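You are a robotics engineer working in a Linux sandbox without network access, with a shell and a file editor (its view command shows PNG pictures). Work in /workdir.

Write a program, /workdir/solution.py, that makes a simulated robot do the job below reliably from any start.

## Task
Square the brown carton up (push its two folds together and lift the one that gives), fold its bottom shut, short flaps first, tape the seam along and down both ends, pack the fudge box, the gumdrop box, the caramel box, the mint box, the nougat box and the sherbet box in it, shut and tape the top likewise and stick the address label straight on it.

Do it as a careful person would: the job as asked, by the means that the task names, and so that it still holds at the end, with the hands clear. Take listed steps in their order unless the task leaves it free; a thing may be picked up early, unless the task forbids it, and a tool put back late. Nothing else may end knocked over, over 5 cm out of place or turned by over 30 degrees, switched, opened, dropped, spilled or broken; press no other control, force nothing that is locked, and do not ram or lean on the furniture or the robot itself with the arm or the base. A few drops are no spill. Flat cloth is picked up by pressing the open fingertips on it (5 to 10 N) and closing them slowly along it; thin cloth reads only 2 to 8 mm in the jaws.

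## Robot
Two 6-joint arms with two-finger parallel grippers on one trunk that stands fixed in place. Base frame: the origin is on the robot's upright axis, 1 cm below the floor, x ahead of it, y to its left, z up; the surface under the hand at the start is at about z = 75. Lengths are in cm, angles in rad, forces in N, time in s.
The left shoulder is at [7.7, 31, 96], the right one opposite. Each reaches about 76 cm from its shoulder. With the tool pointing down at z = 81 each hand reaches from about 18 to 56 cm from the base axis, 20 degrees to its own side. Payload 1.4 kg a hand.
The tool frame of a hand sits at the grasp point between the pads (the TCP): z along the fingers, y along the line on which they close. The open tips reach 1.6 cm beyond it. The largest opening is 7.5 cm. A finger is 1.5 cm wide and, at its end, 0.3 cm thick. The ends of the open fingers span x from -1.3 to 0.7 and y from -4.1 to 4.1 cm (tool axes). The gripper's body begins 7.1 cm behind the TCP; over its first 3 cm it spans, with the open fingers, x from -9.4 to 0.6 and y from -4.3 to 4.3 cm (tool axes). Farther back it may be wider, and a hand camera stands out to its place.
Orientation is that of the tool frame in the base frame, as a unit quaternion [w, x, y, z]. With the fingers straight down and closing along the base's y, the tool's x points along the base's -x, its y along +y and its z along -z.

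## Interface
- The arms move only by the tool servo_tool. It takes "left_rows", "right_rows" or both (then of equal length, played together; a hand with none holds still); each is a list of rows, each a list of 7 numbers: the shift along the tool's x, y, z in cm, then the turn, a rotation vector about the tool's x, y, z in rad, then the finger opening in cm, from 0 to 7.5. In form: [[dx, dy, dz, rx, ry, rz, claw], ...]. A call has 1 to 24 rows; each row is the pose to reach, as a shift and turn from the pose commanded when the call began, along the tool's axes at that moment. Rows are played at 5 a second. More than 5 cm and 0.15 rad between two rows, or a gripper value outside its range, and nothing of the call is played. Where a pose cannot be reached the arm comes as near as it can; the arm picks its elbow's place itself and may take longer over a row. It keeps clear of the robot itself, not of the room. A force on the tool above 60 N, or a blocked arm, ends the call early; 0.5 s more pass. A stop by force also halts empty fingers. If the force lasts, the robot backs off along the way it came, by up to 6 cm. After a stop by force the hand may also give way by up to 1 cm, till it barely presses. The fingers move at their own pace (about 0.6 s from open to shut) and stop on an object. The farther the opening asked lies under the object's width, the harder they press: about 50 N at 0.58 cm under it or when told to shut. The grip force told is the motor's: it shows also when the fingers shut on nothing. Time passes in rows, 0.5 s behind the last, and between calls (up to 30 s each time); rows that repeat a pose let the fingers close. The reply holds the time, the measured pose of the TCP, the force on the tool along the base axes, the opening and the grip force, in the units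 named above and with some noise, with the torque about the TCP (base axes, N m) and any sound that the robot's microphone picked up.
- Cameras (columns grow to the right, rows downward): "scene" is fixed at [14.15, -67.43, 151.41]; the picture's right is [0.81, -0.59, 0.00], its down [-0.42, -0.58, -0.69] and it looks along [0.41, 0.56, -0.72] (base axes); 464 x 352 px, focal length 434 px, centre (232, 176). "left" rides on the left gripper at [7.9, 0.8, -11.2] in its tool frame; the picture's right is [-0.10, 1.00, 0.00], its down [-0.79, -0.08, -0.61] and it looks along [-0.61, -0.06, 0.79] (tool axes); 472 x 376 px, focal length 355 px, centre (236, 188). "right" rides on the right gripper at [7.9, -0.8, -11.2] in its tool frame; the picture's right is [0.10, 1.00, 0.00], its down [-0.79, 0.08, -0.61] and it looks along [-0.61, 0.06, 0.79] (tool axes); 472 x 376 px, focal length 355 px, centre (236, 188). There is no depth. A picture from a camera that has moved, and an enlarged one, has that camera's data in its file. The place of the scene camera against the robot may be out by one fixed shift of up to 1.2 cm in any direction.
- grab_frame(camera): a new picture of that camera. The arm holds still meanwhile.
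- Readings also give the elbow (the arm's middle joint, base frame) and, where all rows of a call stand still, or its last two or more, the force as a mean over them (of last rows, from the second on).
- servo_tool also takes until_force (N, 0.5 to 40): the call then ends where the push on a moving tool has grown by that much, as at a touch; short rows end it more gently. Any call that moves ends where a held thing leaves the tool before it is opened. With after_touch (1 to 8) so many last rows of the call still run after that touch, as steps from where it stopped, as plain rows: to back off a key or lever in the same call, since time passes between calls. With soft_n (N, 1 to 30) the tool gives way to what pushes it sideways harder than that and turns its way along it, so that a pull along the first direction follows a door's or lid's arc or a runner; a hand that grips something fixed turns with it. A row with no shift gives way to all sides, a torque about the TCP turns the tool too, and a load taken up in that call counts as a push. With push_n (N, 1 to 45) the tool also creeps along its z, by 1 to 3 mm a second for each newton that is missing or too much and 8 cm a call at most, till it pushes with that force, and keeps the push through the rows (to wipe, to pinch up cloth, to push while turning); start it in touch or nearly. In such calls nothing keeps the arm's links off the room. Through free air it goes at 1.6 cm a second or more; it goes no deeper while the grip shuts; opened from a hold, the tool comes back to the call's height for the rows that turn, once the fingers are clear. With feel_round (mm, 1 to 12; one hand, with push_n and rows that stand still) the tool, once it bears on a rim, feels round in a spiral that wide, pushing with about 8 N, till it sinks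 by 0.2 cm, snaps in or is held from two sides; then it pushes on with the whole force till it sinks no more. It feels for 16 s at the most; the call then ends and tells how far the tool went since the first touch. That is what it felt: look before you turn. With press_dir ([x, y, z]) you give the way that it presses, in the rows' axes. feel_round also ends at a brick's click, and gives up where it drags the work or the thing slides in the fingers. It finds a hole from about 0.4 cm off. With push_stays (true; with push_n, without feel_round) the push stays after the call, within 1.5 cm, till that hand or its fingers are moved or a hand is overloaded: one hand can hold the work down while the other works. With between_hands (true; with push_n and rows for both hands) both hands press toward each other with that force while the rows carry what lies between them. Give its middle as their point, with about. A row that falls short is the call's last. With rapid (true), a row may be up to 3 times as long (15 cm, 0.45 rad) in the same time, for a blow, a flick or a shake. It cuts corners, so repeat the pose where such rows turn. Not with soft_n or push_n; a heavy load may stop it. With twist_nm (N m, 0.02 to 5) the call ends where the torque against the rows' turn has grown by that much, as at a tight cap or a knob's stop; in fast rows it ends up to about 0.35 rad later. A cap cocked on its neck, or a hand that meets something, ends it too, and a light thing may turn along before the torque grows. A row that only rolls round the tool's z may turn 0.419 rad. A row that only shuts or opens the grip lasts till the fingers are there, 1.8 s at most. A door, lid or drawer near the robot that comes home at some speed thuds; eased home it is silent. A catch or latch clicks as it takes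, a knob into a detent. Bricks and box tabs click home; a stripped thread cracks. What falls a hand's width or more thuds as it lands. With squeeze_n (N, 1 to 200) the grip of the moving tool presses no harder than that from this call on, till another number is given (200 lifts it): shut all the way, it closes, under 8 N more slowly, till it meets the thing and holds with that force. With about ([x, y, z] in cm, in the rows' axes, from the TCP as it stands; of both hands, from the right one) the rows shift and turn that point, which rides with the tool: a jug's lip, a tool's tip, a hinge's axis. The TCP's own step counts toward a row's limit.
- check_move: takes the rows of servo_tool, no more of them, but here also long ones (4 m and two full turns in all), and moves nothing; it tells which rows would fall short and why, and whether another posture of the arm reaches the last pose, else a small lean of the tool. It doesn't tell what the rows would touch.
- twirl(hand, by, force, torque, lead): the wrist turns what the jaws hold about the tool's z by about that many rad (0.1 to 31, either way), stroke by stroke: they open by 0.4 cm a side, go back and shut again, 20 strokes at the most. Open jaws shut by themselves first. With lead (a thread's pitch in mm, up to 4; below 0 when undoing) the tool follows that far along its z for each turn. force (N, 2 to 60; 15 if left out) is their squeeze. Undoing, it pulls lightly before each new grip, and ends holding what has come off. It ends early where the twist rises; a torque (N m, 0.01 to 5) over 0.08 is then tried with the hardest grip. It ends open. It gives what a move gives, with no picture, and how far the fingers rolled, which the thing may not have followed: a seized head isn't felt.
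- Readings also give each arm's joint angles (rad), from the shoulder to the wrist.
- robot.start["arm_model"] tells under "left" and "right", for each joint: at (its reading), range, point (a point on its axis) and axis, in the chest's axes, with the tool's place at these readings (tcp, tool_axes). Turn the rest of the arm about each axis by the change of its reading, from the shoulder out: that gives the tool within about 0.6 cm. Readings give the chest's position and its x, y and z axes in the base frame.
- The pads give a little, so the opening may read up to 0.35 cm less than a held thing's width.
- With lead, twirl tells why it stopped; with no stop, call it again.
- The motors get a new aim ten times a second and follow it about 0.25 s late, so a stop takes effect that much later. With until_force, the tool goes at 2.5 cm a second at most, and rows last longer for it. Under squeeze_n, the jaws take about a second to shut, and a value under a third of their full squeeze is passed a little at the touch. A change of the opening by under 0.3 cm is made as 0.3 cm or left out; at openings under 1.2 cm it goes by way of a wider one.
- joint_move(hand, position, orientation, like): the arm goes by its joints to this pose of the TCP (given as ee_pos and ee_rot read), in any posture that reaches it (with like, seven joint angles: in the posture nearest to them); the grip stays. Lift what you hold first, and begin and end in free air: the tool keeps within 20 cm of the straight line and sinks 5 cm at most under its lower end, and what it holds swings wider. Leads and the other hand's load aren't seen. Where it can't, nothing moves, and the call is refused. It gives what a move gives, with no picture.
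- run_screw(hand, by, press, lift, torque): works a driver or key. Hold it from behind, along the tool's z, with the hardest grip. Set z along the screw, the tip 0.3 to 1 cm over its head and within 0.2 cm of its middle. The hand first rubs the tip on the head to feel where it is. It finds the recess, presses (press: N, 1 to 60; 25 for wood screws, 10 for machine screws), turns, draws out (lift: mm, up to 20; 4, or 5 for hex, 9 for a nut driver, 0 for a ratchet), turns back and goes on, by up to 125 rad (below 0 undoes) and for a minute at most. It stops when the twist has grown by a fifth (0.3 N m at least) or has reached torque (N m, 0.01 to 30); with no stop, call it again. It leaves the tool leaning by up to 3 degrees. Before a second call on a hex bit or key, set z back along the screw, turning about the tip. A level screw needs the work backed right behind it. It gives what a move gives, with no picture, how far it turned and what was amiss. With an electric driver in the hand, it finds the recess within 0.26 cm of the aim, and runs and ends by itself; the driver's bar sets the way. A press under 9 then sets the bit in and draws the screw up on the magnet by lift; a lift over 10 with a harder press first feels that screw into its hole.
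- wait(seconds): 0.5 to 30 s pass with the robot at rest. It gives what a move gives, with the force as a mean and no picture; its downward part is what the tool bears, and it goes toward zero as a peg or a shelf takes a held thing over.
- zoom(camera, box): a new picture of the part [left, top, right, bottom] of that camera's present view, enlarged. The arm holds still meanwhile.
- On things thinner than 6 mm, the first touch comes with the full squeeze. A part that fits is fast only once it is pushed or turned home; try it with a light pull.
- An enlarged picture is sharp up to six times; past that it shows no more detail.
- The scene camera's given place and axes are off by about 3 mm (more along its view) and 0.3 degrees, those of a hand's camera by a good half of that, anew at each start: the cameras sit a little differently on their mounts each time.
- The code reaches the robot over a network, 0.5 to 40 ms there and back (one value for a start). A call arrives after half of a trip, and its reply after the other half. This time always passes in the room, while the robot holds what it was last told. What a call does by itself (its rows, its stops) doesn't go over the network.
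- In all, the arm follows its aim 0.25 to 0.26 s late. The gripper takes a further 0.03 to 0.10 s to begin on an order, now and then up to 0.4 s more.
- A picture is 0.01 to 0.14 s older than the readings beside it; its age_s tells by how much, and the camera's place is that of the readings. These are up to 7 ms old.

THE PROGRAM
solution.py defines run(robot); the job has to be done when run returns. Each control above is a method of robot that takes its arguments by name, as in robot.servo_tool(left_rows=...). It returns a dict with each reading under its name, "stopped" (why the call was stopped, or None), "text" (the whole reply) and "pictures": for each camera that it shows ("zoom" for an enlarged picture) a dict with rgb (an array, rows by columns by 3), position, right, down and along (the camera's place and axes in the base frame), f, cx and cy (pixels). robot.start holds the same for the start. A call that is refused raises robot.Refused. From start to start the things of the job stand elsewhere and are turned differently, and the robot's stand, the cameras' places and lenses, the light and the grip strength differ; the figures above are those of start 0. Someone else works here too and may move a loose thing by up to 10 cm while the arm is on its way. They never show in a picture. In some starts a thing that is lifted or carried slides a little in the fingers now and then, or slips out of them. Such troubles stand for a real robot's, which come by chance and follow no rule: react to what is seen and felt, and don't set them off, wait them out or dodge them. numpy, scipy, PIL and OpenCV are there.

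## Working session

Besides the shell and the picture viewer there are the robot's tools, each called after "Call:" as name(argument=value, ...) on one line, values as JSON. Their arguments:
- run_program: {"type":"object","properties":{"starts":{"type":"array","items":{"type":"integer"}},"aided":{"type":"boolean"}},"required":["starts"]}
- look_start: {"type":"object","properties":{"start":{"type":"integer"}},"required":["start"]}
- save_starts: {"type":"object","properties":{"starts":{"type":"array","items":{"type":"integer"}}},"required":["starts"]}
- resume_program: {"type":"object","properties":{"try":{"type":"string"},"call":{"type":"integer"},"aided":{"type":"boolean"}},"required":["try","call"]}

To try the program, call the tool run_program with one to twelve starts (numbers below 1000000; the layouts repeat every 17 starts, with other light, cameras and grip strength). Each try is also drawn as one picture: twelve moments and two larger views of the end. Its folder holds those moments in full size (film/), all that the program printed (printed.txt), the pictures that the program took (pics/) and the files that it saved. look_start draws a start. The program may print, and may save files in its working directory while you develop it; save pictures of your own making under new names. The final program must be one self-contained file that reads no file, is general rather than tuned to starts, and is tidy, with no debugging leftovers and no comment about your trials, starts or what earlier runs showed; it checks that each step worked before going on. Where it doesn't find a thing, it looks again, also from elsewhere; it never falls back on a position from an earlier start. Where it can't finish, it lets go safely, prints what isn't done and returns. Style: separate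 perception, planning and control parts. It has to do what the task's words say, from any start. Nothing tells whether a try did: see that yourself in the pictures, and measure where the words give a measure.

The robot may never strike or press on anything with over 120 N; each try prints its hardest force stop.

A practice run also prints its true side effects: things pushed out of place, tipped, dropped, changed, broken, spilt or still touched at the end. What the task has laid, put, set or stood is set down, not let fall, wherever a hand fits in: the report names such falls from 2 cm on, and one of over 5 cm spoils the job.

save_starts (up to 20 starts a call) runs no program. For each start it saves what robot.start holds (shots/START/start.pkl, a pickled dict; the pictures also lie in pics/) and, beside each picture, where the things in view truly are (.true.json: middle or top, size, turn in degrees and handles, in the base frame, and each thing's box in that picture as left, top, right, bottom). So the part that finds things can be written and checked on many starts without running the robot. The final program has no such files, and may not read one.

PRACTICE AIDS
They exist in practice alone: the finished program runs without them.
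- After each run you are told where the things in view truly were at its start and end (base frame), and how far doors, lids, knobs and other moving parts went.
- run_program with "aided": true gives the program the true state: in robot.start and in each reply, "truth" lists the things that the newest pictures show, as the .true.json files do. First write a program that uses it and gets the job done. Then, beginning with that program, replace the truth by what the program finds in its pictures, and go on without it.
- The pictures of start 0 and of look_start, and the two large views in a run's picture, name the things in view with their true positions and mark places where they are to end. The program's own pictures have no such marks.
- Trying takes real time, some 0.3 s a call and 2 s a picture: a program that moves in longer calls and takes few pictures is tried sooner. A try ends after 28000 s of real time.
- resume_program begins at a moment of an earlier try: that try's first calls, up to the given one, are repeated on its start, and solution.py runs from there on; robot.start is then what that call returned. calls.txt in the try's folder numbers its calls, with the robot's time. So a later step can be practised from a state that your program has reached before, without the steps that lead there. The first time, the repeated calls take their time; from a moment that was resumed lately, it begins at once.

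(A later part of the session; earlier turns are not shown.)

```bash
cd /workdir && grep -B8 -A14 "do not meet" runs/123_start194/log.txt | grep -v "let_go\|draw_back\|sync" | cut -c1-160; grep -B8 -A14 "do not meet" runs/123_start212/log.txt | grep -v "let_go\|draw_back\|sync" | cut -c1-160
```

```text
   843 in: f[ 7.5  3.5 -2.8]-0/0
#11 pack the fudge @843 3s
   848 gumdrop (23.5,27.1,70) [8.2 5.2 2.9] (array([-0.5,  0. , -0. ]), 0, [5.2, 8.1, 2.9])
   853 gumdrop (23.5,27.0,70) [8.2 5.2 2.9] (array([-0.6,  0. , -0. ]), 0, [5.2, 8.1, 2.9])
   857 . lower:4 | l tip -28.0 7.3 5.6 lag 0.1 0.1 0.1 F 1 0 1 g7.5/0
   858 . lower:4 | l tip -28.0 7.4 5.0 lag 0.2 0.1 0.1 F -0 -0 1 g7.5/0
   859 . lower:4 | l tip -27.9 7.4 4.6 lag 0.2 0.1 0.1 F 1 1 1 g7.5/0
   860 . lower:4 | l tip -27.8 7.4 1.0 lag 0.1 0.1 -0.1 F 0 1 1 g7.5/0
Trying again: the fingers do not meet the gumdrop box
   915 gumdrop (22.5,26.6,53) [8.2 2.9 5.2] (array([-0.5,  0. ,  0. ]), 86, [5.2, 8.1, 2.9])
   920 gumdrop (22.4,26.5,52) [8.2 2.9 5.3] (array([-0.6,  0. ,  0. ]), 85, [5.2, 8.1, 2.9])
   924 . drag_box:5 | l tip -28.4 6.2 5.2 lag 0.1 0.2 -0.2 F 0 -1 3 g0.0/40
   925 . drag_box:7 | l tip -16.2 9.0 5.1 lag 0.3 0.3 -0.3 F -2 -0 2 g0.0/40
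   926 . drag_box:8 | l tip -16.7 8.3 9.1 lag 0.1 0.1 0.2 F -0 0 -1 g0.0/41
   932 gumdrop (34.4,22.5,51) [8.2 3.  5.3] (array([-0.3,  0.1,  0. ]), 51, [5.2, 8.1, 2.9])
   937 gumdrop (35.4,21.7,57) [8.  5.1 2.9] (array([ 0.7, -0.7, -1.2]), 57, [5.2, 8.1, 2.9])
   940 . lower:4 | l tip -16.3 2.6 3.6 lag 0.1 0.2 0.1 F 1 2 1 g0.0/41
   941 . lower:4 | l tip -14.6 3.1 2.4 lag -1.5 -0.2 -1.1 F -2 -1 9 g0.0/41
   942 . nudge:4 | l tip -17.3 5.9 5.7 lag 0.1 0.0 0.0 F 0 1 -3 g0.0/40
   948 gumdrop (37.4,21.6,69) [7.8 5.  2.8] (array([ 1. , -0.4, -1.2]), -86, [5.2, 8.1, 2.9])
   953 gumdrop (37.1,21.5,68) [8.  5.1 2.9] (array([ 0.8, -0.6, -1.2]), -87, [5.2, 8.1, 2.9])
   956 . lower:4 | l tip -13.3 10.2 5.7 lag 0.1 -0.1 -0.0 F 0 -0 0 g7.5/0
   957 . lower:4 | l tip -13.3 10.1 4.8 lag 0.2 0.0 0.1 F -0 2 0 g7.5/0
   958 . lower:4 | l tip -13.3 10.0 4.5 lag 0.2 0.1 0.1 F -1 -0 2 g7.5/0
   959 . lower:4 | l tip -13.1 10.2 0.9 lag 0.1 0.0 0.1 F -1 0 2 g7.5/0
Trying again: the fingers do not meet the gumdrop box
   1004 gumdrop (37.6,20.8,59) [8.2 5.3 2.9] (array([ 0.6, -0.9, -1.1]), 0, [5.2, 8.1, 2.9])
   1009 gumdrop (36.7,21.7,52) [8.2 2.9 5.3] (array([-0.3,  0. ,  0. ]), -7, [5.2, 8.1, 2.9])
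   1013 . lower:4 | l tip -13.5 11.2 7.5 lag -0.2 -0.1 -0.0 F 2 1 -0 g7.3/0
   1014 . lower:4 | l tip -13.9 10.8 6.7 lag 0.1 0.1 0.1 F 0 0 1 g7.3/0
   1015 . lower:4 | l tip -13.6 11.1 6.3 lag 0.1 0.1 0.0 F -0 -2 1 g7.3/0
   1016 . lower:4 | l tip -13.6 11.1 3.1 lag 0.0 0.0 -0.4 F -1 -1 3 g7.3/0
   1080 . take_box:11 | l tip -13.7 11.1 8.2 lag 0.1 -0.0 0.4 F -0 0 -2 g2.9/3
   1081 gripped [(2.88, 3.2), (7.5, 0.0)]
   1084 . lower:4 | l tip -11.4 36.5 5.7 lag 0.5 0.4 0.8 F -2 -2 3 g2.9/3
   1085 . lower:4 | l tip -10.8 37.1 3.2 lag 0.4 0.2 0.7 F -2 -1 2 g2.9/3
   980 in: f[ 7.4  4.3 -2.7]-1/0 g[-1.5 -3.3 -3.1]0/3 c[ 8.  -3.3 -2.8]0/0
#13 pack the caram @980 2s
   985 mint (63.7,33.1,3) [7.6 4.9 2.4] (array([ 0.6, -0. , -0. ]), 0, [4.9, 7.6, 2.4])
   990 mint (63.7,33.2,3) [7.6 4.9 2.4] (array([ 0.6, -0. , -0. ]), 0, [4.9, 7.6, 2.4])
   993 . lower:4 | l tip 2.0 34.8 6.2 lag -0.0 0.0 -0.5 F -2 -0 2 g7.5/0
   994 . lower:4 | l tip 1.7 34.7 4.3 lag 0.2 0.2 0.1 F 1 1 1 g7.5/0
   995 . lower:4 | l tip 1.9 34.8 4.4 lag 0.3 0.3 0.2 F -3 -2 1 g7.5/0
   996 . lower:4 | l tip 2.2 35.1 1.1 lag 0.1 -0.1 -0.1 F -0 -1 1 g7.5/0
Trying again: the fingers do not meet the mint box
   1035 mint (65.7,25.3,3) [7.6 4.9 2.4] (array([ 0.6, -0.1, -0. ]), -1, [4.9, 7.6, 2.4])
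   1040 mint (65.7,25.3,4) [7.6 4.9 2.4] (array([ 0.6, -0.2, -0. ]), 0, [4.9, 7.6, 2.4])
   1044 . lower:4 | l tip 7.7 29.3 5.7 lag 0.0 -0.1 -0.2 F 3 1 1 g7.5/0
   1045 . lower:4 | l tip 7.6 29.1 4.7 lag 0.1 0.0 -0.1 F 3 3 0 g7.5/0
   1046 . lower:4 | l tip 8.0 29.3 4.6 lag -0.1 -0.1 -0.3 F -1 0 -0 g7.5/0
   1047 . lower:4 | l tip 7.7 29.2 0.7 lag -0.0 -0.1 -0.3 F 0 1 1 g7.5/0
   1065 . take_box:11 | l tip 7.5 29.1 6.2 lag 0.3 0.1 0.5 F -1 0 -2 g4.8/4
   1066 gripped [(4.79, 3.9), (7.49, 0.0)]
   1068 . lower:4 | l tip -9.6 29.5 4.1 lag 0.2 0.2 0.1 F -0 -2 2 g4.8/4
   1069 . lower:4 | l tip -9.5 29.7 0.8 lag 0.2 0.1 0.0 F -0 -0 1 g4.8/4
```

```bash
cd /workdir && ls && wc -l src/* && cat dev.json && cat build
```

```text
S.py
__pycache__
build
dev.json
dm
dry.py
dry2.py
dryr.py
dv.py
ed.py
exp
fake.py
lg
lk.py
mk
mont.py
pics
runs
shots
show
solution.py
src
start0
tmp
   163 src/a_geometry.py
   146 src/b_arm.py
   270 src/c_things.py
   234 src/d_vision.py
   100 src/d_w_calib.py
   251 src/e_find.py
   176 src/f_planning.py
   580 src/g_plans.py
   233 src/h_control.py
   282 src/i_eyes.py
  1116 src/j_job.py
   166 src/z_dev.py
  3717 total
{}
#!/bin/bash
# ./build [final | extra files]
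cd /workdir
if [ "$1" = final ]; then cat src/[a-y]_*.py > solution.py; else cat src/[a-z]_*.py "$@" > solution.py; fi
echo "$@" > tmp/extras; python3 -m py_compile solution.py
```

```bash
cd /workdir && ./show tip_upright overbend plan_pinch 2>&1 | head -200
```

```text
# j_job.py
    def tip_upright(self, goal):
        """Take the upper flap that faces the robot, and roll the carton onto its far end."""
        hands, carton = self.hands, self.place.carton
        states = standing_up(carton, goal, 30)
        _, first, *tools, clear = plan_pinch(hands.arm['left'], 'F', states, self.room(carton), 0.03)
        hands.travel('right', ASIDE['right'], self.room())
        hands.grip(left=6)
        bent, straight = (place_of(state.flap_frame('F') @ shift(z=carton.flap - 1.5)) for state in (states[0][1], carton))
        astride = pose(straight - bent) @ first
        hovers = pose(carton.way(*grid([0, 3, -3], [-5, -4, -3], 0))) @ astride
        hands.travel('left', hovers[np.minimum(hands.arm['left'].solve(hovers)[1], 0.05).argmax()], self.room())
        hands.move(left=[astride, first @ shift(y=2 * np.sign(first[2, 1]))], step=1)
        hands.gap['left'] = 2
        hands.move(left=first, step=0.7)
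        hands.pinch('left')
        hands.move(left=tools, step=0.7, turn=0.05)
        self.place.carton = replace(carton.moved_to(goal.frame), lying=False)
        hands.unpinch('left', clear)
# j_job.py
    def overbend(self):
        """Lean the walls so far over that they spring back to square.

        The left hand keeps the carton from sliding until the right one can do so by pressing down on it.
        """
        hands, carton = self.hands, self.place.carton
        stations = [(carton.corner, 3, STRADDLE_GAP, 3), *((corner, 1.6, STRADDLE_GAP) for corner in np.linspace(carton.corner, 104, 4)),
                    (104, 0, STRADDLE_GAP), *((corner, 0, OPEN) for corner in (104, 114, 124, 136)), (88, 3, OPEN, 3)]
        pitch = plan_fold_pitch(hands.arm['right'], lambda pitch: [fold_straddle(carton, pitch, *station) for station in stations],
                                self.room(carton), OPEN, 5)
        hover, *tools, clear = (fold_straddle(carton, pitch, *station) for station in stations)
        rising, leaning, pitch = tools[:5], tools[5:], self.fold_pitch('left', [104])
        hands.grip(left=0, right=STRADDLE_GAP)
        hands.travel('left', fold_touch(carton, 'left', pitch, 104, 3, 2.5), self.room())
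        hands.move(left=[fold_touch(carton, 'left', pitch, 104, up, 0.3) for up in (1, -0.5)], step=1.2)
        hands.travel('right', hover, self.room())
        self.place.carton = carton.opened_to(104)
        for tool, press in zip(rising, (0, 0, 0, 0, 10)):
            hands.insist(right=hands.pressing('right', tool, carton.way(-3, 0, -press)), step=1)
        hands.gap['right'] = OPEN
        hands.insist(right=hands.pressing('right', leaning[0], carton.way(-1, 0, -12)), step=1)
        hands.draw_back('left', 8, carton.way(-1, 0, 0.7))
        hands.travel('left', ASIDE['left'], self.room())
        hands.move(right=[hands.pressing('right', tool, carton.way(-1, 0, -press)) for tool, press in zip(leaning[1:], (12, 11, 10))],
                   step=0.8)
        hands.wait(7)
        hands.move(right=[*leaning[:0:-1], clear], step=1.2)
        self.place.carton = carton.opened_to(90)
# g_plans.py
def plan_pinch(arm, name, states, room, middling=0.004):
    """Poses of a pinch that holds a flap through states of the carton; the first and last are clear of it.

    A state is a pair: a motion of the whole carton, and the carton that it is applied to.
    """
    half = states[0][1].span(name) / 2 - 2.5
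    along, slant, flip, depth = grid(np.linspace(-half, half, 9), np.arange(-80, 81, 8), [0, 180], [1.2, 2.2])
    pinches = [motion @ flap_pinch(carton, name, along, slant, flip, depth) for motion, carton in states]
    rooms = []
    for motion, carton in states:
        blocks = [Block(motion @ block.frame, block.half) for block in carton.blocks()]
        flap = blocks.pop(4 + FLAPS.index(name))
        rooms.append(room.plus(blocks, [flap]))
    comfort, ends = rate_paths(arm, np.stack(pinches, 1), rooms, 0, 0), []
    for end in (0, -1):
        (motion, carton), flap = states[end], rooms[end].grasped[-1]
        below = (pinches[end][:, :3, :3] @ FINGER_BALLS[:, :3].T).swapaxes(1, 2) @ -flap.frame[:3, 2] + FINGER_BALLS[:, 3]
        ends.append(motion @ flap_pinch(carton, name, along, slant, flip, -1.2 - below.max(1)))
        comfort = np.minimum(comfort, rate_paths(arm, np.stack([ends[-1], pinches[end]], 1), rooms[end], PINCH_GAP, 0) + 0.05)
    best = best_of(comfort - middling * np.abs(along) - 0.001 * np.abs(slant) + 0.06 * depth, 'pinch the flap')
    return np.array([tools[best] for tools in (ends[0], *pinches, ends[1])])
```

```bash
cd /workdir && grep -v "let_go\|draw_back\|sync" runs/123_start206/log.txt | tail -60 | cut -c1-220; grep -n "^class \|    def " src/j_job.py | cut -c1-120
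```

```text
   211 . lower:4 | l tip -57.4 4.6 4.2 lag -0.1 0.2 0.1 F -1 -1 1 g4.6/4
   212 . lower:4 | l tip -57.5 4.5 1.0 lag -0.2 0.5 -0.0 F 2 -4 7 g4.6/5
   214 . move_box:10 | l tip -57.5 4.8 6.2 lag -0.0 -0.0 -0.4 F 0 -1 -2 g7.5/0
   222 mint (47.8,25.5,-73) [6.8 4.4 2.1] (array([ 0.1,  0.1, -0. ]), -1, [4.4, 6.8, 2.1])
   225 . lower:4 | l tip -40.4 4.5 5.4 lag -0.1 0.1 0.1 F -1 2 1 g7.5/0
   226 . lower:4 | l tip -40.5 4.6 4.9 lag -0.1 0.2 0.1 F -0 -2 2 g7.5/0
   227 . lower:4 | l tip -40.5 4.7 4.2 lag -0.1 0.1 0.2 F 0 1 1 g7.5/0
   228 . lower:4 | l tip -40.6 4.7 0.8 lag -0.1 0.0 0.1 F -1 2 -0 g7.5/0
   246 . take_box:11 | l tip -40.4 4.4 6.4 lag -0.1 0.2 0.3 F -1 -1 -2 g4.3/6
   247 gripped [(4.33, 5.4), (5.98, 0.0)]
   249 . lower:4 | l tip -54.1 -8.9 4.1 lag -0.1 0.4 0.2 F -1 1 2 g4.3/5
   250 . lower:4 | l tip -54.2 -8.5 0.8 lag -0.1 0.4 0.1 F -0 -0 1 g4.3/5
   252 . move_box:10 | l tip -54.2 -8.6 5.8 lag 0.0 0.1 -0.0 F 1 -1 -1 g7.5/0
   260 caramel (49.7,11.3,-7) [7.2 4.8 3.1] (array([ 0.2,  0.1, -0. ]), -1, [4.8, 7.3, 3.1])
   263 . lower:4 | l tip -28.1 10.6 5.5 lag 0.1 0.0 0.2 F -0 -0 1 g7.5/0
   264 . lower:4 | l tip -28.0 10.5 5.0 lag 0.0 0.1 0.2 F 0 0 0 g7.5/0
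   265 . lower:4 | l tip -28.0 10.3 4.2 lag 0.0 0.3 0.4 F -1 -2 1 g7.5/0
   266 . lower:4 | l tip -28.0 10.5 1.1 lag 0.1 0.4 0.1 F -1 -1 0 g7.5/0
   282 . take_box:11 | l tip -28.1 10.0 6.4 lag 0.1 0.6 0.5 F -1 -1 -3 g4.8/5
   283 gripped [(4.82, 5.2), (5.98, 0.0)]
   285 . lower:4 | l tip -47.9 3.7 3.7 lag -0.0 0.5 0.6 F 0 0 0 g4.8/5
   286 . lower:4 | l tip -48.0 4.2 1.2 lag 0.0 0.5 0.3 F 1 -3 3 g4.8/5
   288 . move_box:10 | l tip -48.0 4.2 5.9 lag 0.1 0.0 -0.0 F 1 -0 -1 g7.5/0
#2 make room for  @291 14s
  297 see(33.2,-13.4,-104) c2  | T(33.5,-13.3,-104) t90 c2 
   300 . slide_flat:17 | l tip -19.2 -0.5 1.2 lag -0.1 0.2 -0.7 F -2 -1 6 g7.5/0 | r tip 19.1 0.3 1.2 lag 0.1 0.1 -0.5 F -1 0 8 g7.5/0
   301 . slide_flat:17 | l tip -15.1 -0.0 1.6 lag 0.3 -0.0 -0.1 F -2 1 0 g7.5/0 | r tip 18.6 0.4 1.0 lag -3.2 -0.0 0.3 F 10 1 5 g7.5/1
   303 . slide_flat:17 | l tip -32.0 -2.7 1.5 lag 0.9 0.2 0.1 F -3 3 2 g7.5/0 | r tip 0.5 4.9 1.5 lag -3.7 0.2 0.3 F 9 -2 4 g7.5/1
   304 . slide_flat:19 | l tip -18.8 -0.2 5.2 lag -0.1 0.2 0.0 F -0 -1 -2 g7.5/0 | r tip 19.1 -0.1 5.0 lag -0.2 0.1 0.3 F -0 0 -2 g7.5/0
  309 see(38.3,1.5,-91) c2  | T(38.4,1.5,-91) t90 c2 
   313 . unfold:9 | l tip -21.4 0.1 0.2 lag -0.1 -0.1 -0.4 F -5 -0 8 g0.0/46 | r tip 22.1 -0.2 0.3 lag -0.3 0.2 -0.6 F -1 -6 13 g0.0/45
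   314 . unfold:11 | l tip -21.3 -0.0 0.2 lag 1.0 -0.6 -0.6 F -8 0 10 g0.0/45 | r tip 21.7 -0.3 0.3 lag -1.8 0.8 -0.4 F 6 -5 9 g0.0/45
   315 . unfold:11 | l tip -21.2 -0.1 0.2 lag 3.1 -1.1 0.3 F -12 -1 9 g0.0/45 | r tip 21.4 -0.2 0.4 lag -5.4 2.0 0.5 F 9 -4 6 g0.0/45
   316 . unfold:15 | l tip -21.2 -0.1 0.2 lag 3.2 -1.1 0.3 F -13 -2 8 g0.0/44 | r tip 19.1 -0.6 8.0 lag -5.4 1.4 0.9 F 10 1 -0 g0.0/45
   317 . unfold:15 | l tip -21.2 -0.1 0.3 lag 4.2 -1.5 0.9 F -14 -2 7 g0.0/45 | r tip 18.9 -0.4 8.3 lag -7.1 1.4 1.0 F 11 0 2 g0.0/45
   318 . unfold:15 | l tip -21.1 -0.1 0.3 lag 5.2 -1.8 1.4 F -17 -0 10 g0.0/45 | r tip 18.3 -0.3 8.3 lag -8.4 1.5 1.4 F 13 -2 1 g0.0/45
   319 . unfold:15 | l tip -21.0 -0.2 0.3 lag 6.1 -2.1 2.0 F -23 -1 9 g0.0/45 | r tip 17.2 0.1 8.9 lag -9.2 1.1 1.4 F 17 -1 6 g0.0/45
   321 . unfold:20 | l tip -21.4 -0.0 0.2 lag 1.6 -0.9 -0.4 F -6 -3 7 g0.0/45 | r tip 1.4 0.3 14.2 lag -0.9 -0.5 -0.8 F 3 -2 1 g0.0/45
   323 . unfold:22 | r tip 14.3 -0.1 12.4 lag -0.3 0.1 0.1 F -3 1 -1 g0.0/46
  332 see(38.9,5.1,-87) c46  | T(39.0,5.2,-87) t90 c46 
   335 . overbend:14 | l tip -18.2 -0.1 0.2 lag -0.4 0.0 -0.7 F -4 -2 8 g0.0/43
   337 . insist:3 | r tip 22.2 -0.3 13.3 lag -0.2 0.1 0.1 F 0 -2 2 g5.2/0
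   338 . insist:3 | r tip 17.9 -0.2 16.4 lag -0.2 0.1 0.4 F 1 -1 -2 g5.2/0
   339 . insist:3 | r tip 13.2 -0.3 17.9 lag -0.5 0.2 0.4 F 3 -2 0 g5.2/0
   340 . insist:3 | r tip 7.9 -0.2 17.7 lag -0.5 0.1 0.3 F 2 -3 0 g5.2/0
   341 . insist:3 | r tip 8.4 -0.7 15.2 lag 2.3 -1.5 -4.0 F -1 2 9 g5.3/4
   342 . insist:3 | r tip 11.6 -2.0 10.8 lag 1.4 -0.6 -1.5 F -1 -0 4 g7.5/0
   345 . overbend:23 | r tip 2.0 -0.8 11.6 lag 2.6 -1.1 -4.5 F 5 -4 11 g7.5/0
   347 . overbend:26 | r tip 17.2 0.1 18.1 lag -0.3 -0.1 0.2 F -0 0 -1 g7.5/0
  353 see(38.8,12.2,-86) c93  | T(38.9,12.2,-86) t90 c94 
#3 square the car @353 3s
   [356] left hand out of reach, approached as far as the arm can: row 8 (row 8: the arm would meet the robot's body; short by 0.5 cm and 0.087 rad)
Trying again: the left arm fell short of its goal
  368 see(38.9,12.3,-86) c93 F9 | T(38.9,12.2,-86) t90 c94 
Trying again: a goal is out of the left arm's reach
  380 see(38.9,12.3,-86) c93 F10 | T(38.9,12.2,-86) t90 c94 
Trying again: a goal is out of the left arm's reach
  392 see(38.9,12.2,-86) c93 F6 | T(38.9,12.2,-86) t90 c94 
FAILED stand it bottom up 392 Trouble("a goal is out of the left arm's reach") travel:2132 < g:3648 < tip_upright:2931 < <lambda>:2941 < attempt:2795
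   393 end T(38.9,12.2,-86) t90 c94 
5:class Worker:
8:    def __init__(self, robot):
15:    def room(self, *without):
18:    def room_for(self, hand, *without):
23:    def give_way(self, hand, tools):
29:    def until(self, done, act, look=lambda: None, tries=3):
45:    def persist(self, act):
51:    def let_go(self, which=HANDS):
63:    def hold_down(self, hand, tool, force, gap, height):
74:    def lift_off(self, hand, height):
82:    def hover_alone(self, hand, tool, gap):
89:    def nudge(self, hand, goal, tools):
96:    def survey(self):
101:    def clear_hands(self):
106:class BoxHandler(Worker):
110:    def room_round(self, box):
115:    def take_box(self, name, hand, pick):
135:    def carrying_box(self, name, hand, pick, load):
154:    def move_box(self, name, hand, goals, merits):
166:    def tip_box(self, name, spots, merits):
179:    def nudge_box(self, name):
182:    def drag_box(self, name):
192:    def tow_box(self, name):
204:    def needs_tipping(self, name):
207:    def park_box(self, name, busy):
215:    def fetch_box(self, name, busy):
234:    def packing_room(self, box):
238:    def lies_well(self, name, busy):
245:    def gather_boxes(self):
255:    def packing_area(self):
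259:class GunHandler(Worker):
263:    def bearing_gun(self, gun_pose, force=np.zeros(3)):
269:    def fetch_gun(self, goal):
273:        def attempt():
279:    def take_gun(self, hanging, goal):
305:    def lay_gun(self, gun):
314:    def carrying_gun(self, hanging, goal):
325:    def rescue_gun(self, goal):
335:    def put_gun(self, goal):
337:        def attempt():
343:    def ready_gun(self):
349:    def return_gun(self):
353:class Erector(BoxHandler):
356:    def shape(self, done, act, tries=3, **spread):
358:        def attempt():
370:    def make_room(self):
379:    def squeeze_folds(self, carton, pitches, force, corner=0.):
387:    def fold_pitch(self, hand, corners):
392:    def slide_flat(self, goal):
413:    def unfold(self):
440:    def overbend(self):
469:    def square_up(self):
476:    def take_flap(self, hand, tools):
486:    def tip_upright(self, goal):
505:    def stand_bottom_up(self):
508:    def stand_on_bottom(self):
511:    def take_between_tips(self, plan, goal, squeeze):
525:    def shift_standing(self, plan, goal, squeeze):
537:    def shove(self, ahead):
547:    def bring_toward(self, spot):
563:    def set_on_spot(self, spot):
567:    def roll_over(self):
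578:    def lay_on_side(self):
583:class Folder(Erector):
590:    def plan_crease(self, hand, name, carton, room, angle=CREASE):
598:    def crease(self, hand, name, carton=None, angle=CREASE):
609:    def flare(self, name, limit):
613:        def attempt():
620:    def spread_flaps(self):
625:    def crease_short_flap(self, name):
629:        def attempt():
637:    def crease_held(self, hand, name, held, angle):
649:    def pull_square(self):
665:    def plan_push(self, hand, name, states, rooms, across):
671:    def push_short_flaps(self, left, right, across=0., last_room=None):
689:    def shut_short_flaps(self):
699:    def fold_short_bottom_flaps(self):
704:    def shut_and_hold_short_flaps(self):
721:    def fold_short_top_flaps(self):
727:    def press_flap(self, hand, name):
740:    def crease_long_flap(self, name, spot):
748:    def fold_long_flap(self, name, spot, *presses):
752:        def attempt():
759:    def press_far_flap(self):
762:    def press_far_flap_propped(self):
777:    def press_near_flap(self):
790:    def fold_long_bottom_flaps(self):
794:    def fold_long_top_flaps(self):
800:class Packer(Erector):
803:    def plan_packing(self, box, packed):
817:    def pack_box(self, name):
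845:    def pack(self, name):
858:class Taper(GunHandler, Erector):
863:    def roller(self):
868:    def roller_aim(self, along, up, dip, push=0., press=0.):
873:    def roll(self, *stations):
878:    def gun_room(self, stations):
884:    def tape_first_half(self):
913:    def tape_second_half(self):
933:    def hang_gun(self, most_slip):
944:    def lay_strip(self, spot, most_slip):
960:    def tape(self):
968:class Labeller(Erector):
972:    def take_label(self, pick):
987:    def bring_label(self, tools):
997:    def lay_label(self, goal, put):
1018:    def moved_with_carton(self, goal):
1027:    def stick_label(self):
1047:    def steady_carton(self, hand, others):
1055:    def press_label_on(self, label):
1070:    def label(self):
1083:class Job(Folder, Packer, Taper, Labeller):
1085:    def steps(self):
```

```bash
cd /workdir && sed -n 5,105p src/j_job.py; sed -n 353,412p src/j_job.py; sed -n 469,582p src/j_job.py
```

```text
class Worker:
    """What all steps share: the workplace, the hands and eyes, and ways to try a thing again."""

    def __init__(self, robot):
        self.place = Workplace()
        self.hands = Hands(robot)
        self.eyes = Eyes(self.hands, self.place)
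        self.spot = self.packing_spot = self.top_spot = None
        self.tried, self.slips = collections.Counter(), collections.Counter()

    def room(self, *without):
        return room_of(self.place, *without)

    def room_for(self, hand, *without):
        """The room with the other arm in it, if that has to stay where it is."""
        other = OTHER[hand]
        return replace(self.room(*without), balls=self.hands.balls(other) if self.hands.busy(other) else ())

    def give_way(self, hand, tools):
        """Take an idle hand out of the way of the other one's poses."""
        hands = self.hands
        if not hands.busy(hand) and Room(0, balls=hands.balls(hand)).apart(*hands.arm[OTHER[hand]].swept(tools)).min() < 6:
            hands.travel(hand, ASIDE[hand], self.room())

    def until(self, done, act, look=lambda: None, tries=3):
        """Act and look until the check is met; after trouble, let go and begin again from what is then seen."""
        trouble = None
        for _ in range(tries):
            if done():
                return
            try:
                act()
            except Trouble as caught:
                trouble = caught
                print(f'Trying again: {trouble}')
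                self.let_go()
            look()
        if not done():
            raise trouble or Trouble('it did not work in several tries')

    def persist(self, act):
        """The same for an action that checks itself; gives its result."""
        results = []
        self.until(lambda: results, lambda: results.append(act()))
        return results[0]

    def let_go(self, which=HANDS):
        """Stop pushing, open the fingers and draw the hands back. A hand that still carries something keeps it."""
        hands = self.hands
        for hand in which:
            if hands.load[hand] is None:
                with contextlib.suppress(Trouble):
                    hands.move(**{hand: hands.tool(hand)})
                    if hands.opening(hand) > 0.1 or hands.pinching[hand]:
                        hands.grip(**{hand: min(OPEN, hands.opening(hand) + 3)})
                    hands.draw_back(hand, 6, UP - 2 * hands.tool(hand)[:3, 2])
                hands.pinching[hand] = hands.holding_down[hand] = False

    def hold_down(self, hand, tool, force, gap, height):
        """Come down from the height, and keep pressing at this pose."""
        hands = self.hands
        hands.grip(**{hand: gap})
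        hands.travel(hand, shift(z=height) @ tool, self.room())
        hands.move(**{hand: shift(z=height - 0.5) @ tool})
        tool = pose(place_of(tool - hands.tool(hand)) * [1, 1, 0]) @ tool
        hands.holding_down[hand] = True
        hands.move(**{hand: [hands.pressing(hand, shift(z=part * height) @ tool, -share * force * UP)
                             for part, share in ((0.5, 0), (0, 0.4), (0, 1))]}, step=1)

    def lift_off(self, hand, height):
        """Stop holding something down."""
        hands, tool = self.hands, self.hands.tool(hand)
        if hands.holding_down[hand]:
            hands.move(**{hand: tool}, step=2)
            hands.draw_back(hand, height, UP - 0.4 * tool[:3, 2])
            hands.holding_down[hand] = False

    def hover_alone(self, hand, tool, gap):
        """Bring one hand to this pose and opening, with the other one out of the way."""
        hands = self.hands
        hands.travel(OTHER[hand], REST[OTHER[hand]], self.room())
        hands.grip(**{hand: gap})
        hands.travel(hand, tool, self.room())

    def nudge(self, hand, goal, tools):
        """Push a thing to its goal, as planned; gives that goal."""
        self.hover_alone(hand, tools[0], 0)
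        self.hands.lower(hand, tools[1], [2.5, 0])
        self.hands.move(**{hand: tools[2:]}, step=0.8)
        return goal

    def survey(self):
        self.eyes.survey()
        self.spot, self.top_spot = (plan_closing_spot(self.hands.arm, self.place, upright) for upright in (False, True))
        self.packing_spot = plan_packing_spot(self.hands.arm, self.place)

    def clear_hands(self):
        for hand in HANDS:
            self.hands.travel(hand, REST[hand], self.room())


class Erector(BoxHandler):
    """Squares the carton, stands it up and turns it over."""

    def shape(self, done, act, tries=3, **spread):
        """Work on the carton until it is seen to meet the check; `spread` tells which of its measures may turn out otherwise."""
        def attempt():
            try:
                act()
            except NoWay:
                self.let_go()
                self.make_room()
                raise

        seen = [self.place.carton]
        self.until(lambda: done(self.place.carton), attempt,
                   lambda: seen.append(self.eyes.look_at_carton(or_else=seen[-1:], **spread)), tries)

    def make_room(self):
        """Take the boxes that lie close to the carton farther off, as far as that can be done."""
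        carton = self.place.carton
        for name, box in list(self.place.boxes.items()):
            if distance_to([carton], box.ground()).min() < 9:
                with contextlib.suppress(NoWay):
                    self.eyes.look_at_box(name)
                    self.park_box(name, busy_ground((carton, (-28, 28), (-21, 21)), (self.spot, (-25, 19), (-14, 14)), self.packing_area()))

    def squeeze_folds(self, carton, pitches, force, corner=0.):
        """Aims for both hands that push the two folds toward each other."""
        tools = {'left': fold_touch(carton, 'left', pitches['left'], corner, -0.25),
                 'right': fold_touch(carton, 'right', pitches['right'], corner, -0.25 - 2.75 * ramp(corner, 25, 90))}
        way = unit(place_of(tools['right'] - tools['left']))
        forces = {'left': force * carton.way(1, 0, 0) - 2 * UP, 'right': -force * way}
        return {hand: self.hands.pressing(hand, tools[hand], forces[hand]) for hand in HANDS}

    def fold_pitch(self, hand, corners):
        carton = self.place.carton
        return plan_fold_pitch(self.hands.arm[hand], lambda pitch: [fold_touch(carton, hand, pitch, corner, up, 1.5)
                                                                    for corner in corners for up in (4, 0.5)], self.room(carton), 0)

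    def slide_flat(self, goal):
        """Between two pads, which grip the card where the fingers' outsides would slip."""
        hands, carton = self.hands, self.place.carton
        ways = [carton.moved_to(blend(carton.frame, goal.frame, part)) for part in np.linspace(0, 1, 6)]
        stations = [(carton, 4, 1.5), (carton, -0.1, 1.5), *((way, -0.1) for way in (carton, *ways)), (goal, 0.3, 1.5), (goal, 4, 1.5)]
        paths, aims, pull = {}, {}, 2 * unit(goal.place - carton.place)
        for hand in HANDS:
            pitch = plan_fold_pitch(hands.arm[hand], lambda pitch: [fold_clasp(way, hand, pitch, up, 1.5) for way in (carton, goal)
                                                                    for up in (4, 0.5)], self.room(carton), OPEN, 0)
            paths[hand] = [fold_clasp(way, hand, pitch, *offsets) for way, *offsets in stations]
            forces = [*(carton.way(-push * SIDE[hand], 0, -2.5) for push in (0, 2, 6)),
                      *(way.way(-7 * SIDE[hand], 0, -1.5) + pull for way in ways[1:])]
            aims[hand] = [hands.pressing(hand, tool, force) for tool, force in zip(paths[hand][1:], forces)]
        hands.grip(left=OPEN, right=OPEN)
        for hand in HANDS:
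            hands.travel(hand, paths[hand][0], self.room())
        for stage in (slice(1), slice(1, 3), slice(3, None)):
            hands.move(**{hand: aims[hand][stage] for hand in HANDS}, step=0.8)
        self.place.carton = ways[-1]
        hands.move(**{hand: paths[hand][-2:] for hand in HANDS}, step=1.2)

    def square_up(self):
        goal = plan_squaring_spot(self.place, self.spot)
        self.eyes.look_at_carton(x=3, y=3)
        self.shape(lambda carton: carton.is_near(goal, 2.5, 7), lambda: self.slide_flat(goal), 4, x=3, y=3)
        self.shape(lambda carton: carton.corner > 28, self.unfold, corner=15, y=3)
        self.shape(lambda carton: carton.corner > 84, self.overbend, corner=10, y=3)

    def take_flap(self, hand, tools):
        """Begin a planned pinch; gives the poses that remain."""
        hands = self.hands
        self.give_way(OTHER[hand], tools)
        hands.grip(**{hand: PINCH_GAP})
        hands.travel(hand, tools[0], self.room())
        hands.move(**{hand: tools[1]}, step=1.5)
        hands.pinch(hand)
        return tools[2:]

    def tip_upright(self, goal):
        """Take the upper flap that faces the robot, and roll the carton onto its far end."""
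        hands, carton = self.hands, self.place.carton
        states = standing_up(carton, goal, 30)
        _, first, *tools, clear = plan_pinch(hands.arm['left'], 'F', states, self.room(carton), 0.03)
        hands.travel('right', ASIDE['right'], self.room())
        hands.grip(left=6)
        bent, straight = (place_of(state.flap_frame('F') @ shift(z=carton.flap - 1.5)) for state in (states[0][1], carton))
        astride = pose(straight - bent) @ first
        hovers = pose(carton.way(*grid([0, 3, -3], [-5, -4, -3], 0))) @ astride
        hands.travel('left', hovers[np.minimum(hands.arm['left'].solve(hovers)[1], 0.05).argmax()], self.room())
        hands.move(left=[astride, first @ shift(y=2 * np.sign(first[2, 1]))], step=1)
        hands.gap['left'] = 2
        hands.move(left=first, step=0.7)
        hands.pinch('left')
        hands.move(left=tools, step=0.7, turn=0.05)
        self.place.carton = replace(carton.moved_to(goal.frame), lying=False)
        hands.unpinch('left', clear)

    def stand_bottom_up(self):
        self.shape(lambda carton: not carton.lying, lambda: self.tip_upright(self.spot), x=3, y=3, yaw=8, corner=6, F=8)

    def stand_on_bottom(self):
        self.shape(lambda carton: not carton.lying, lambda: self.tip_upright(self.packing_spot), x=2, y=2, yaw=6, F=8, N=4)

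    def take_between_tips(self, plan, goal, squeeze):
        """Set both fingertips on the carton; gives each hand's planned poses from there on, and the aims that squeeze at them."""
        hands, carton = self.hands, self.place.carton
        paths = {hand: plan(hands.arm[hand], hand, carton, goal, self.room(carton), squeeze) for hand in HANDS}
        ways = unit(apply(paths['right'], FINGERTIP) - apply(paths['left'], FINGERTIP))
        aims = {hand: [hands.pressing(hand, tool, -squeeze * SIDE[hand] * way) for tool, way in zip(paths[hand], ways)][1:-1]
                for hand in HANDS}
        hands.grip(left=0, right=0)
        self.give_way('left', paths['right'][:1])
        for hand in ('right', 'left'):
            hands.travel(hand, paths[hand][0], self.room())
        hands.move(**{hand: paths[hand][1] for hand in HANDS}, step=0.7)
        return {hand: paths[hand][1:] for hand in HANDS}, aims

    def shift_standing(self, plan, goal, squeeze):
        """Between two fingertips, which at the end make up for what they have lagged."""
        hands, carton = self.hands, self.place.carton
        paths, aims = self.take_between_tips(plan, goal, squeeze)
        targets = {hand: goal.point(apply(inverse(carton.frame), hands.fingertip(hand))[0], -SIDE[hand] * (goal.width / 2 + CARD), 0)
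                   for hand in HANDS}
        hands.move(**aims, step=0.7)
        lags = {hand: pose((targets[hand] - hands.fingertip(hand)) * [1, 1, 0]) for hand in HANDS}
        self.place.carton = carton.moved_to(goal.frame)
        hands.move(**{hand: lags[hand] @ aims[hand][-1] for hand in HANDS}, step=0.7)
        hands.move(**{hand: lags[hand] @ paths[hand][-2:] for hand in HANDS}, step=0.7)

    def shove(self, ahead):
        hands, carton = self.hands, self.place.carton
        goal = carton.moved_to(carton.frame @ shift(ahead))
        hover, _, end, clear = plan_shove(hands.arm['left'], carton, goal, self.room(carton))
        self.hover_alone('left', hover, OPEN)
        hands.move(left=end, step=0.7)
        self.place.carton = goal
        hands.move(left=pose(place_of(end - hands.tool('left')) * [1, 1, 0]) @ end, step=0.7)
        hands.move(left=clear, step=1.2)

    def bring_toward(self, spot):
        """A full carton would skew if it were turned by the middles of its walls, so it is first slid and then turned.

        Lengthwise it may slip between the fingertips, so that way it is rather pushed.
        """
        carton = self.place.carton
        ahead, across, _ = apply(inverse(carton.frame), spot.place)
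        with contextlib.suppress(NoWay):
            if carton.is_near(spot, 2, 90):
                return self.shift_standing(plan_turn, replace(carton, yaw=spot.yaw), 1)
            if carton.contents:
                spot = replace(spot, yaw=carton.yaw)
                if ahead > max(2, abs(across)):
                    return self.shove(ahead)
        return self.shift_standing(plan_slide, spot, 9 if carton.contents else 6)

    def set_on_spot(self, spot):
        leeway = iter(((2, 3), (2, 3), (2.5, 4), (2.5, 4), (3.5, 5), (8, 15)))
        self.shape(lambda carton: carton.is_near(spot, *next(leeway)), lambda: self.bring_toward(spot), 5, x=2, y=2, yaw=5)

    def roll_over(self):
        """A quarter turn between two fingertips."""
        with contextlib.suppress(Trouble):
            self.set_on_spot(self.spot)
        goal = plan_rolling_spot(self.place, self.spot)
        paths, aims = self.take_between_tips(plan_roll, goal, 11)
        self.hands.move(**{hand: aims[hand][0] for hand in HANDS}, step=0.7)
        self.hands.move(**{hand: aims[hand][1:] for hand in HANDS}, step=0.7)
        self.place.carton = replace(goal, corner=self.place.carton.corner)
        self.hands.move(**{hand: paths[hand][-2:] for hand in HANDS}, step=0.7)

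    def lay_on_side(self):
        standing = self.place.carton
        self.until(lambda: self.place.carton.lying, self.roll_over, lambda: self.eyes.look_at_rolled_carton(standing), tries=4)
```

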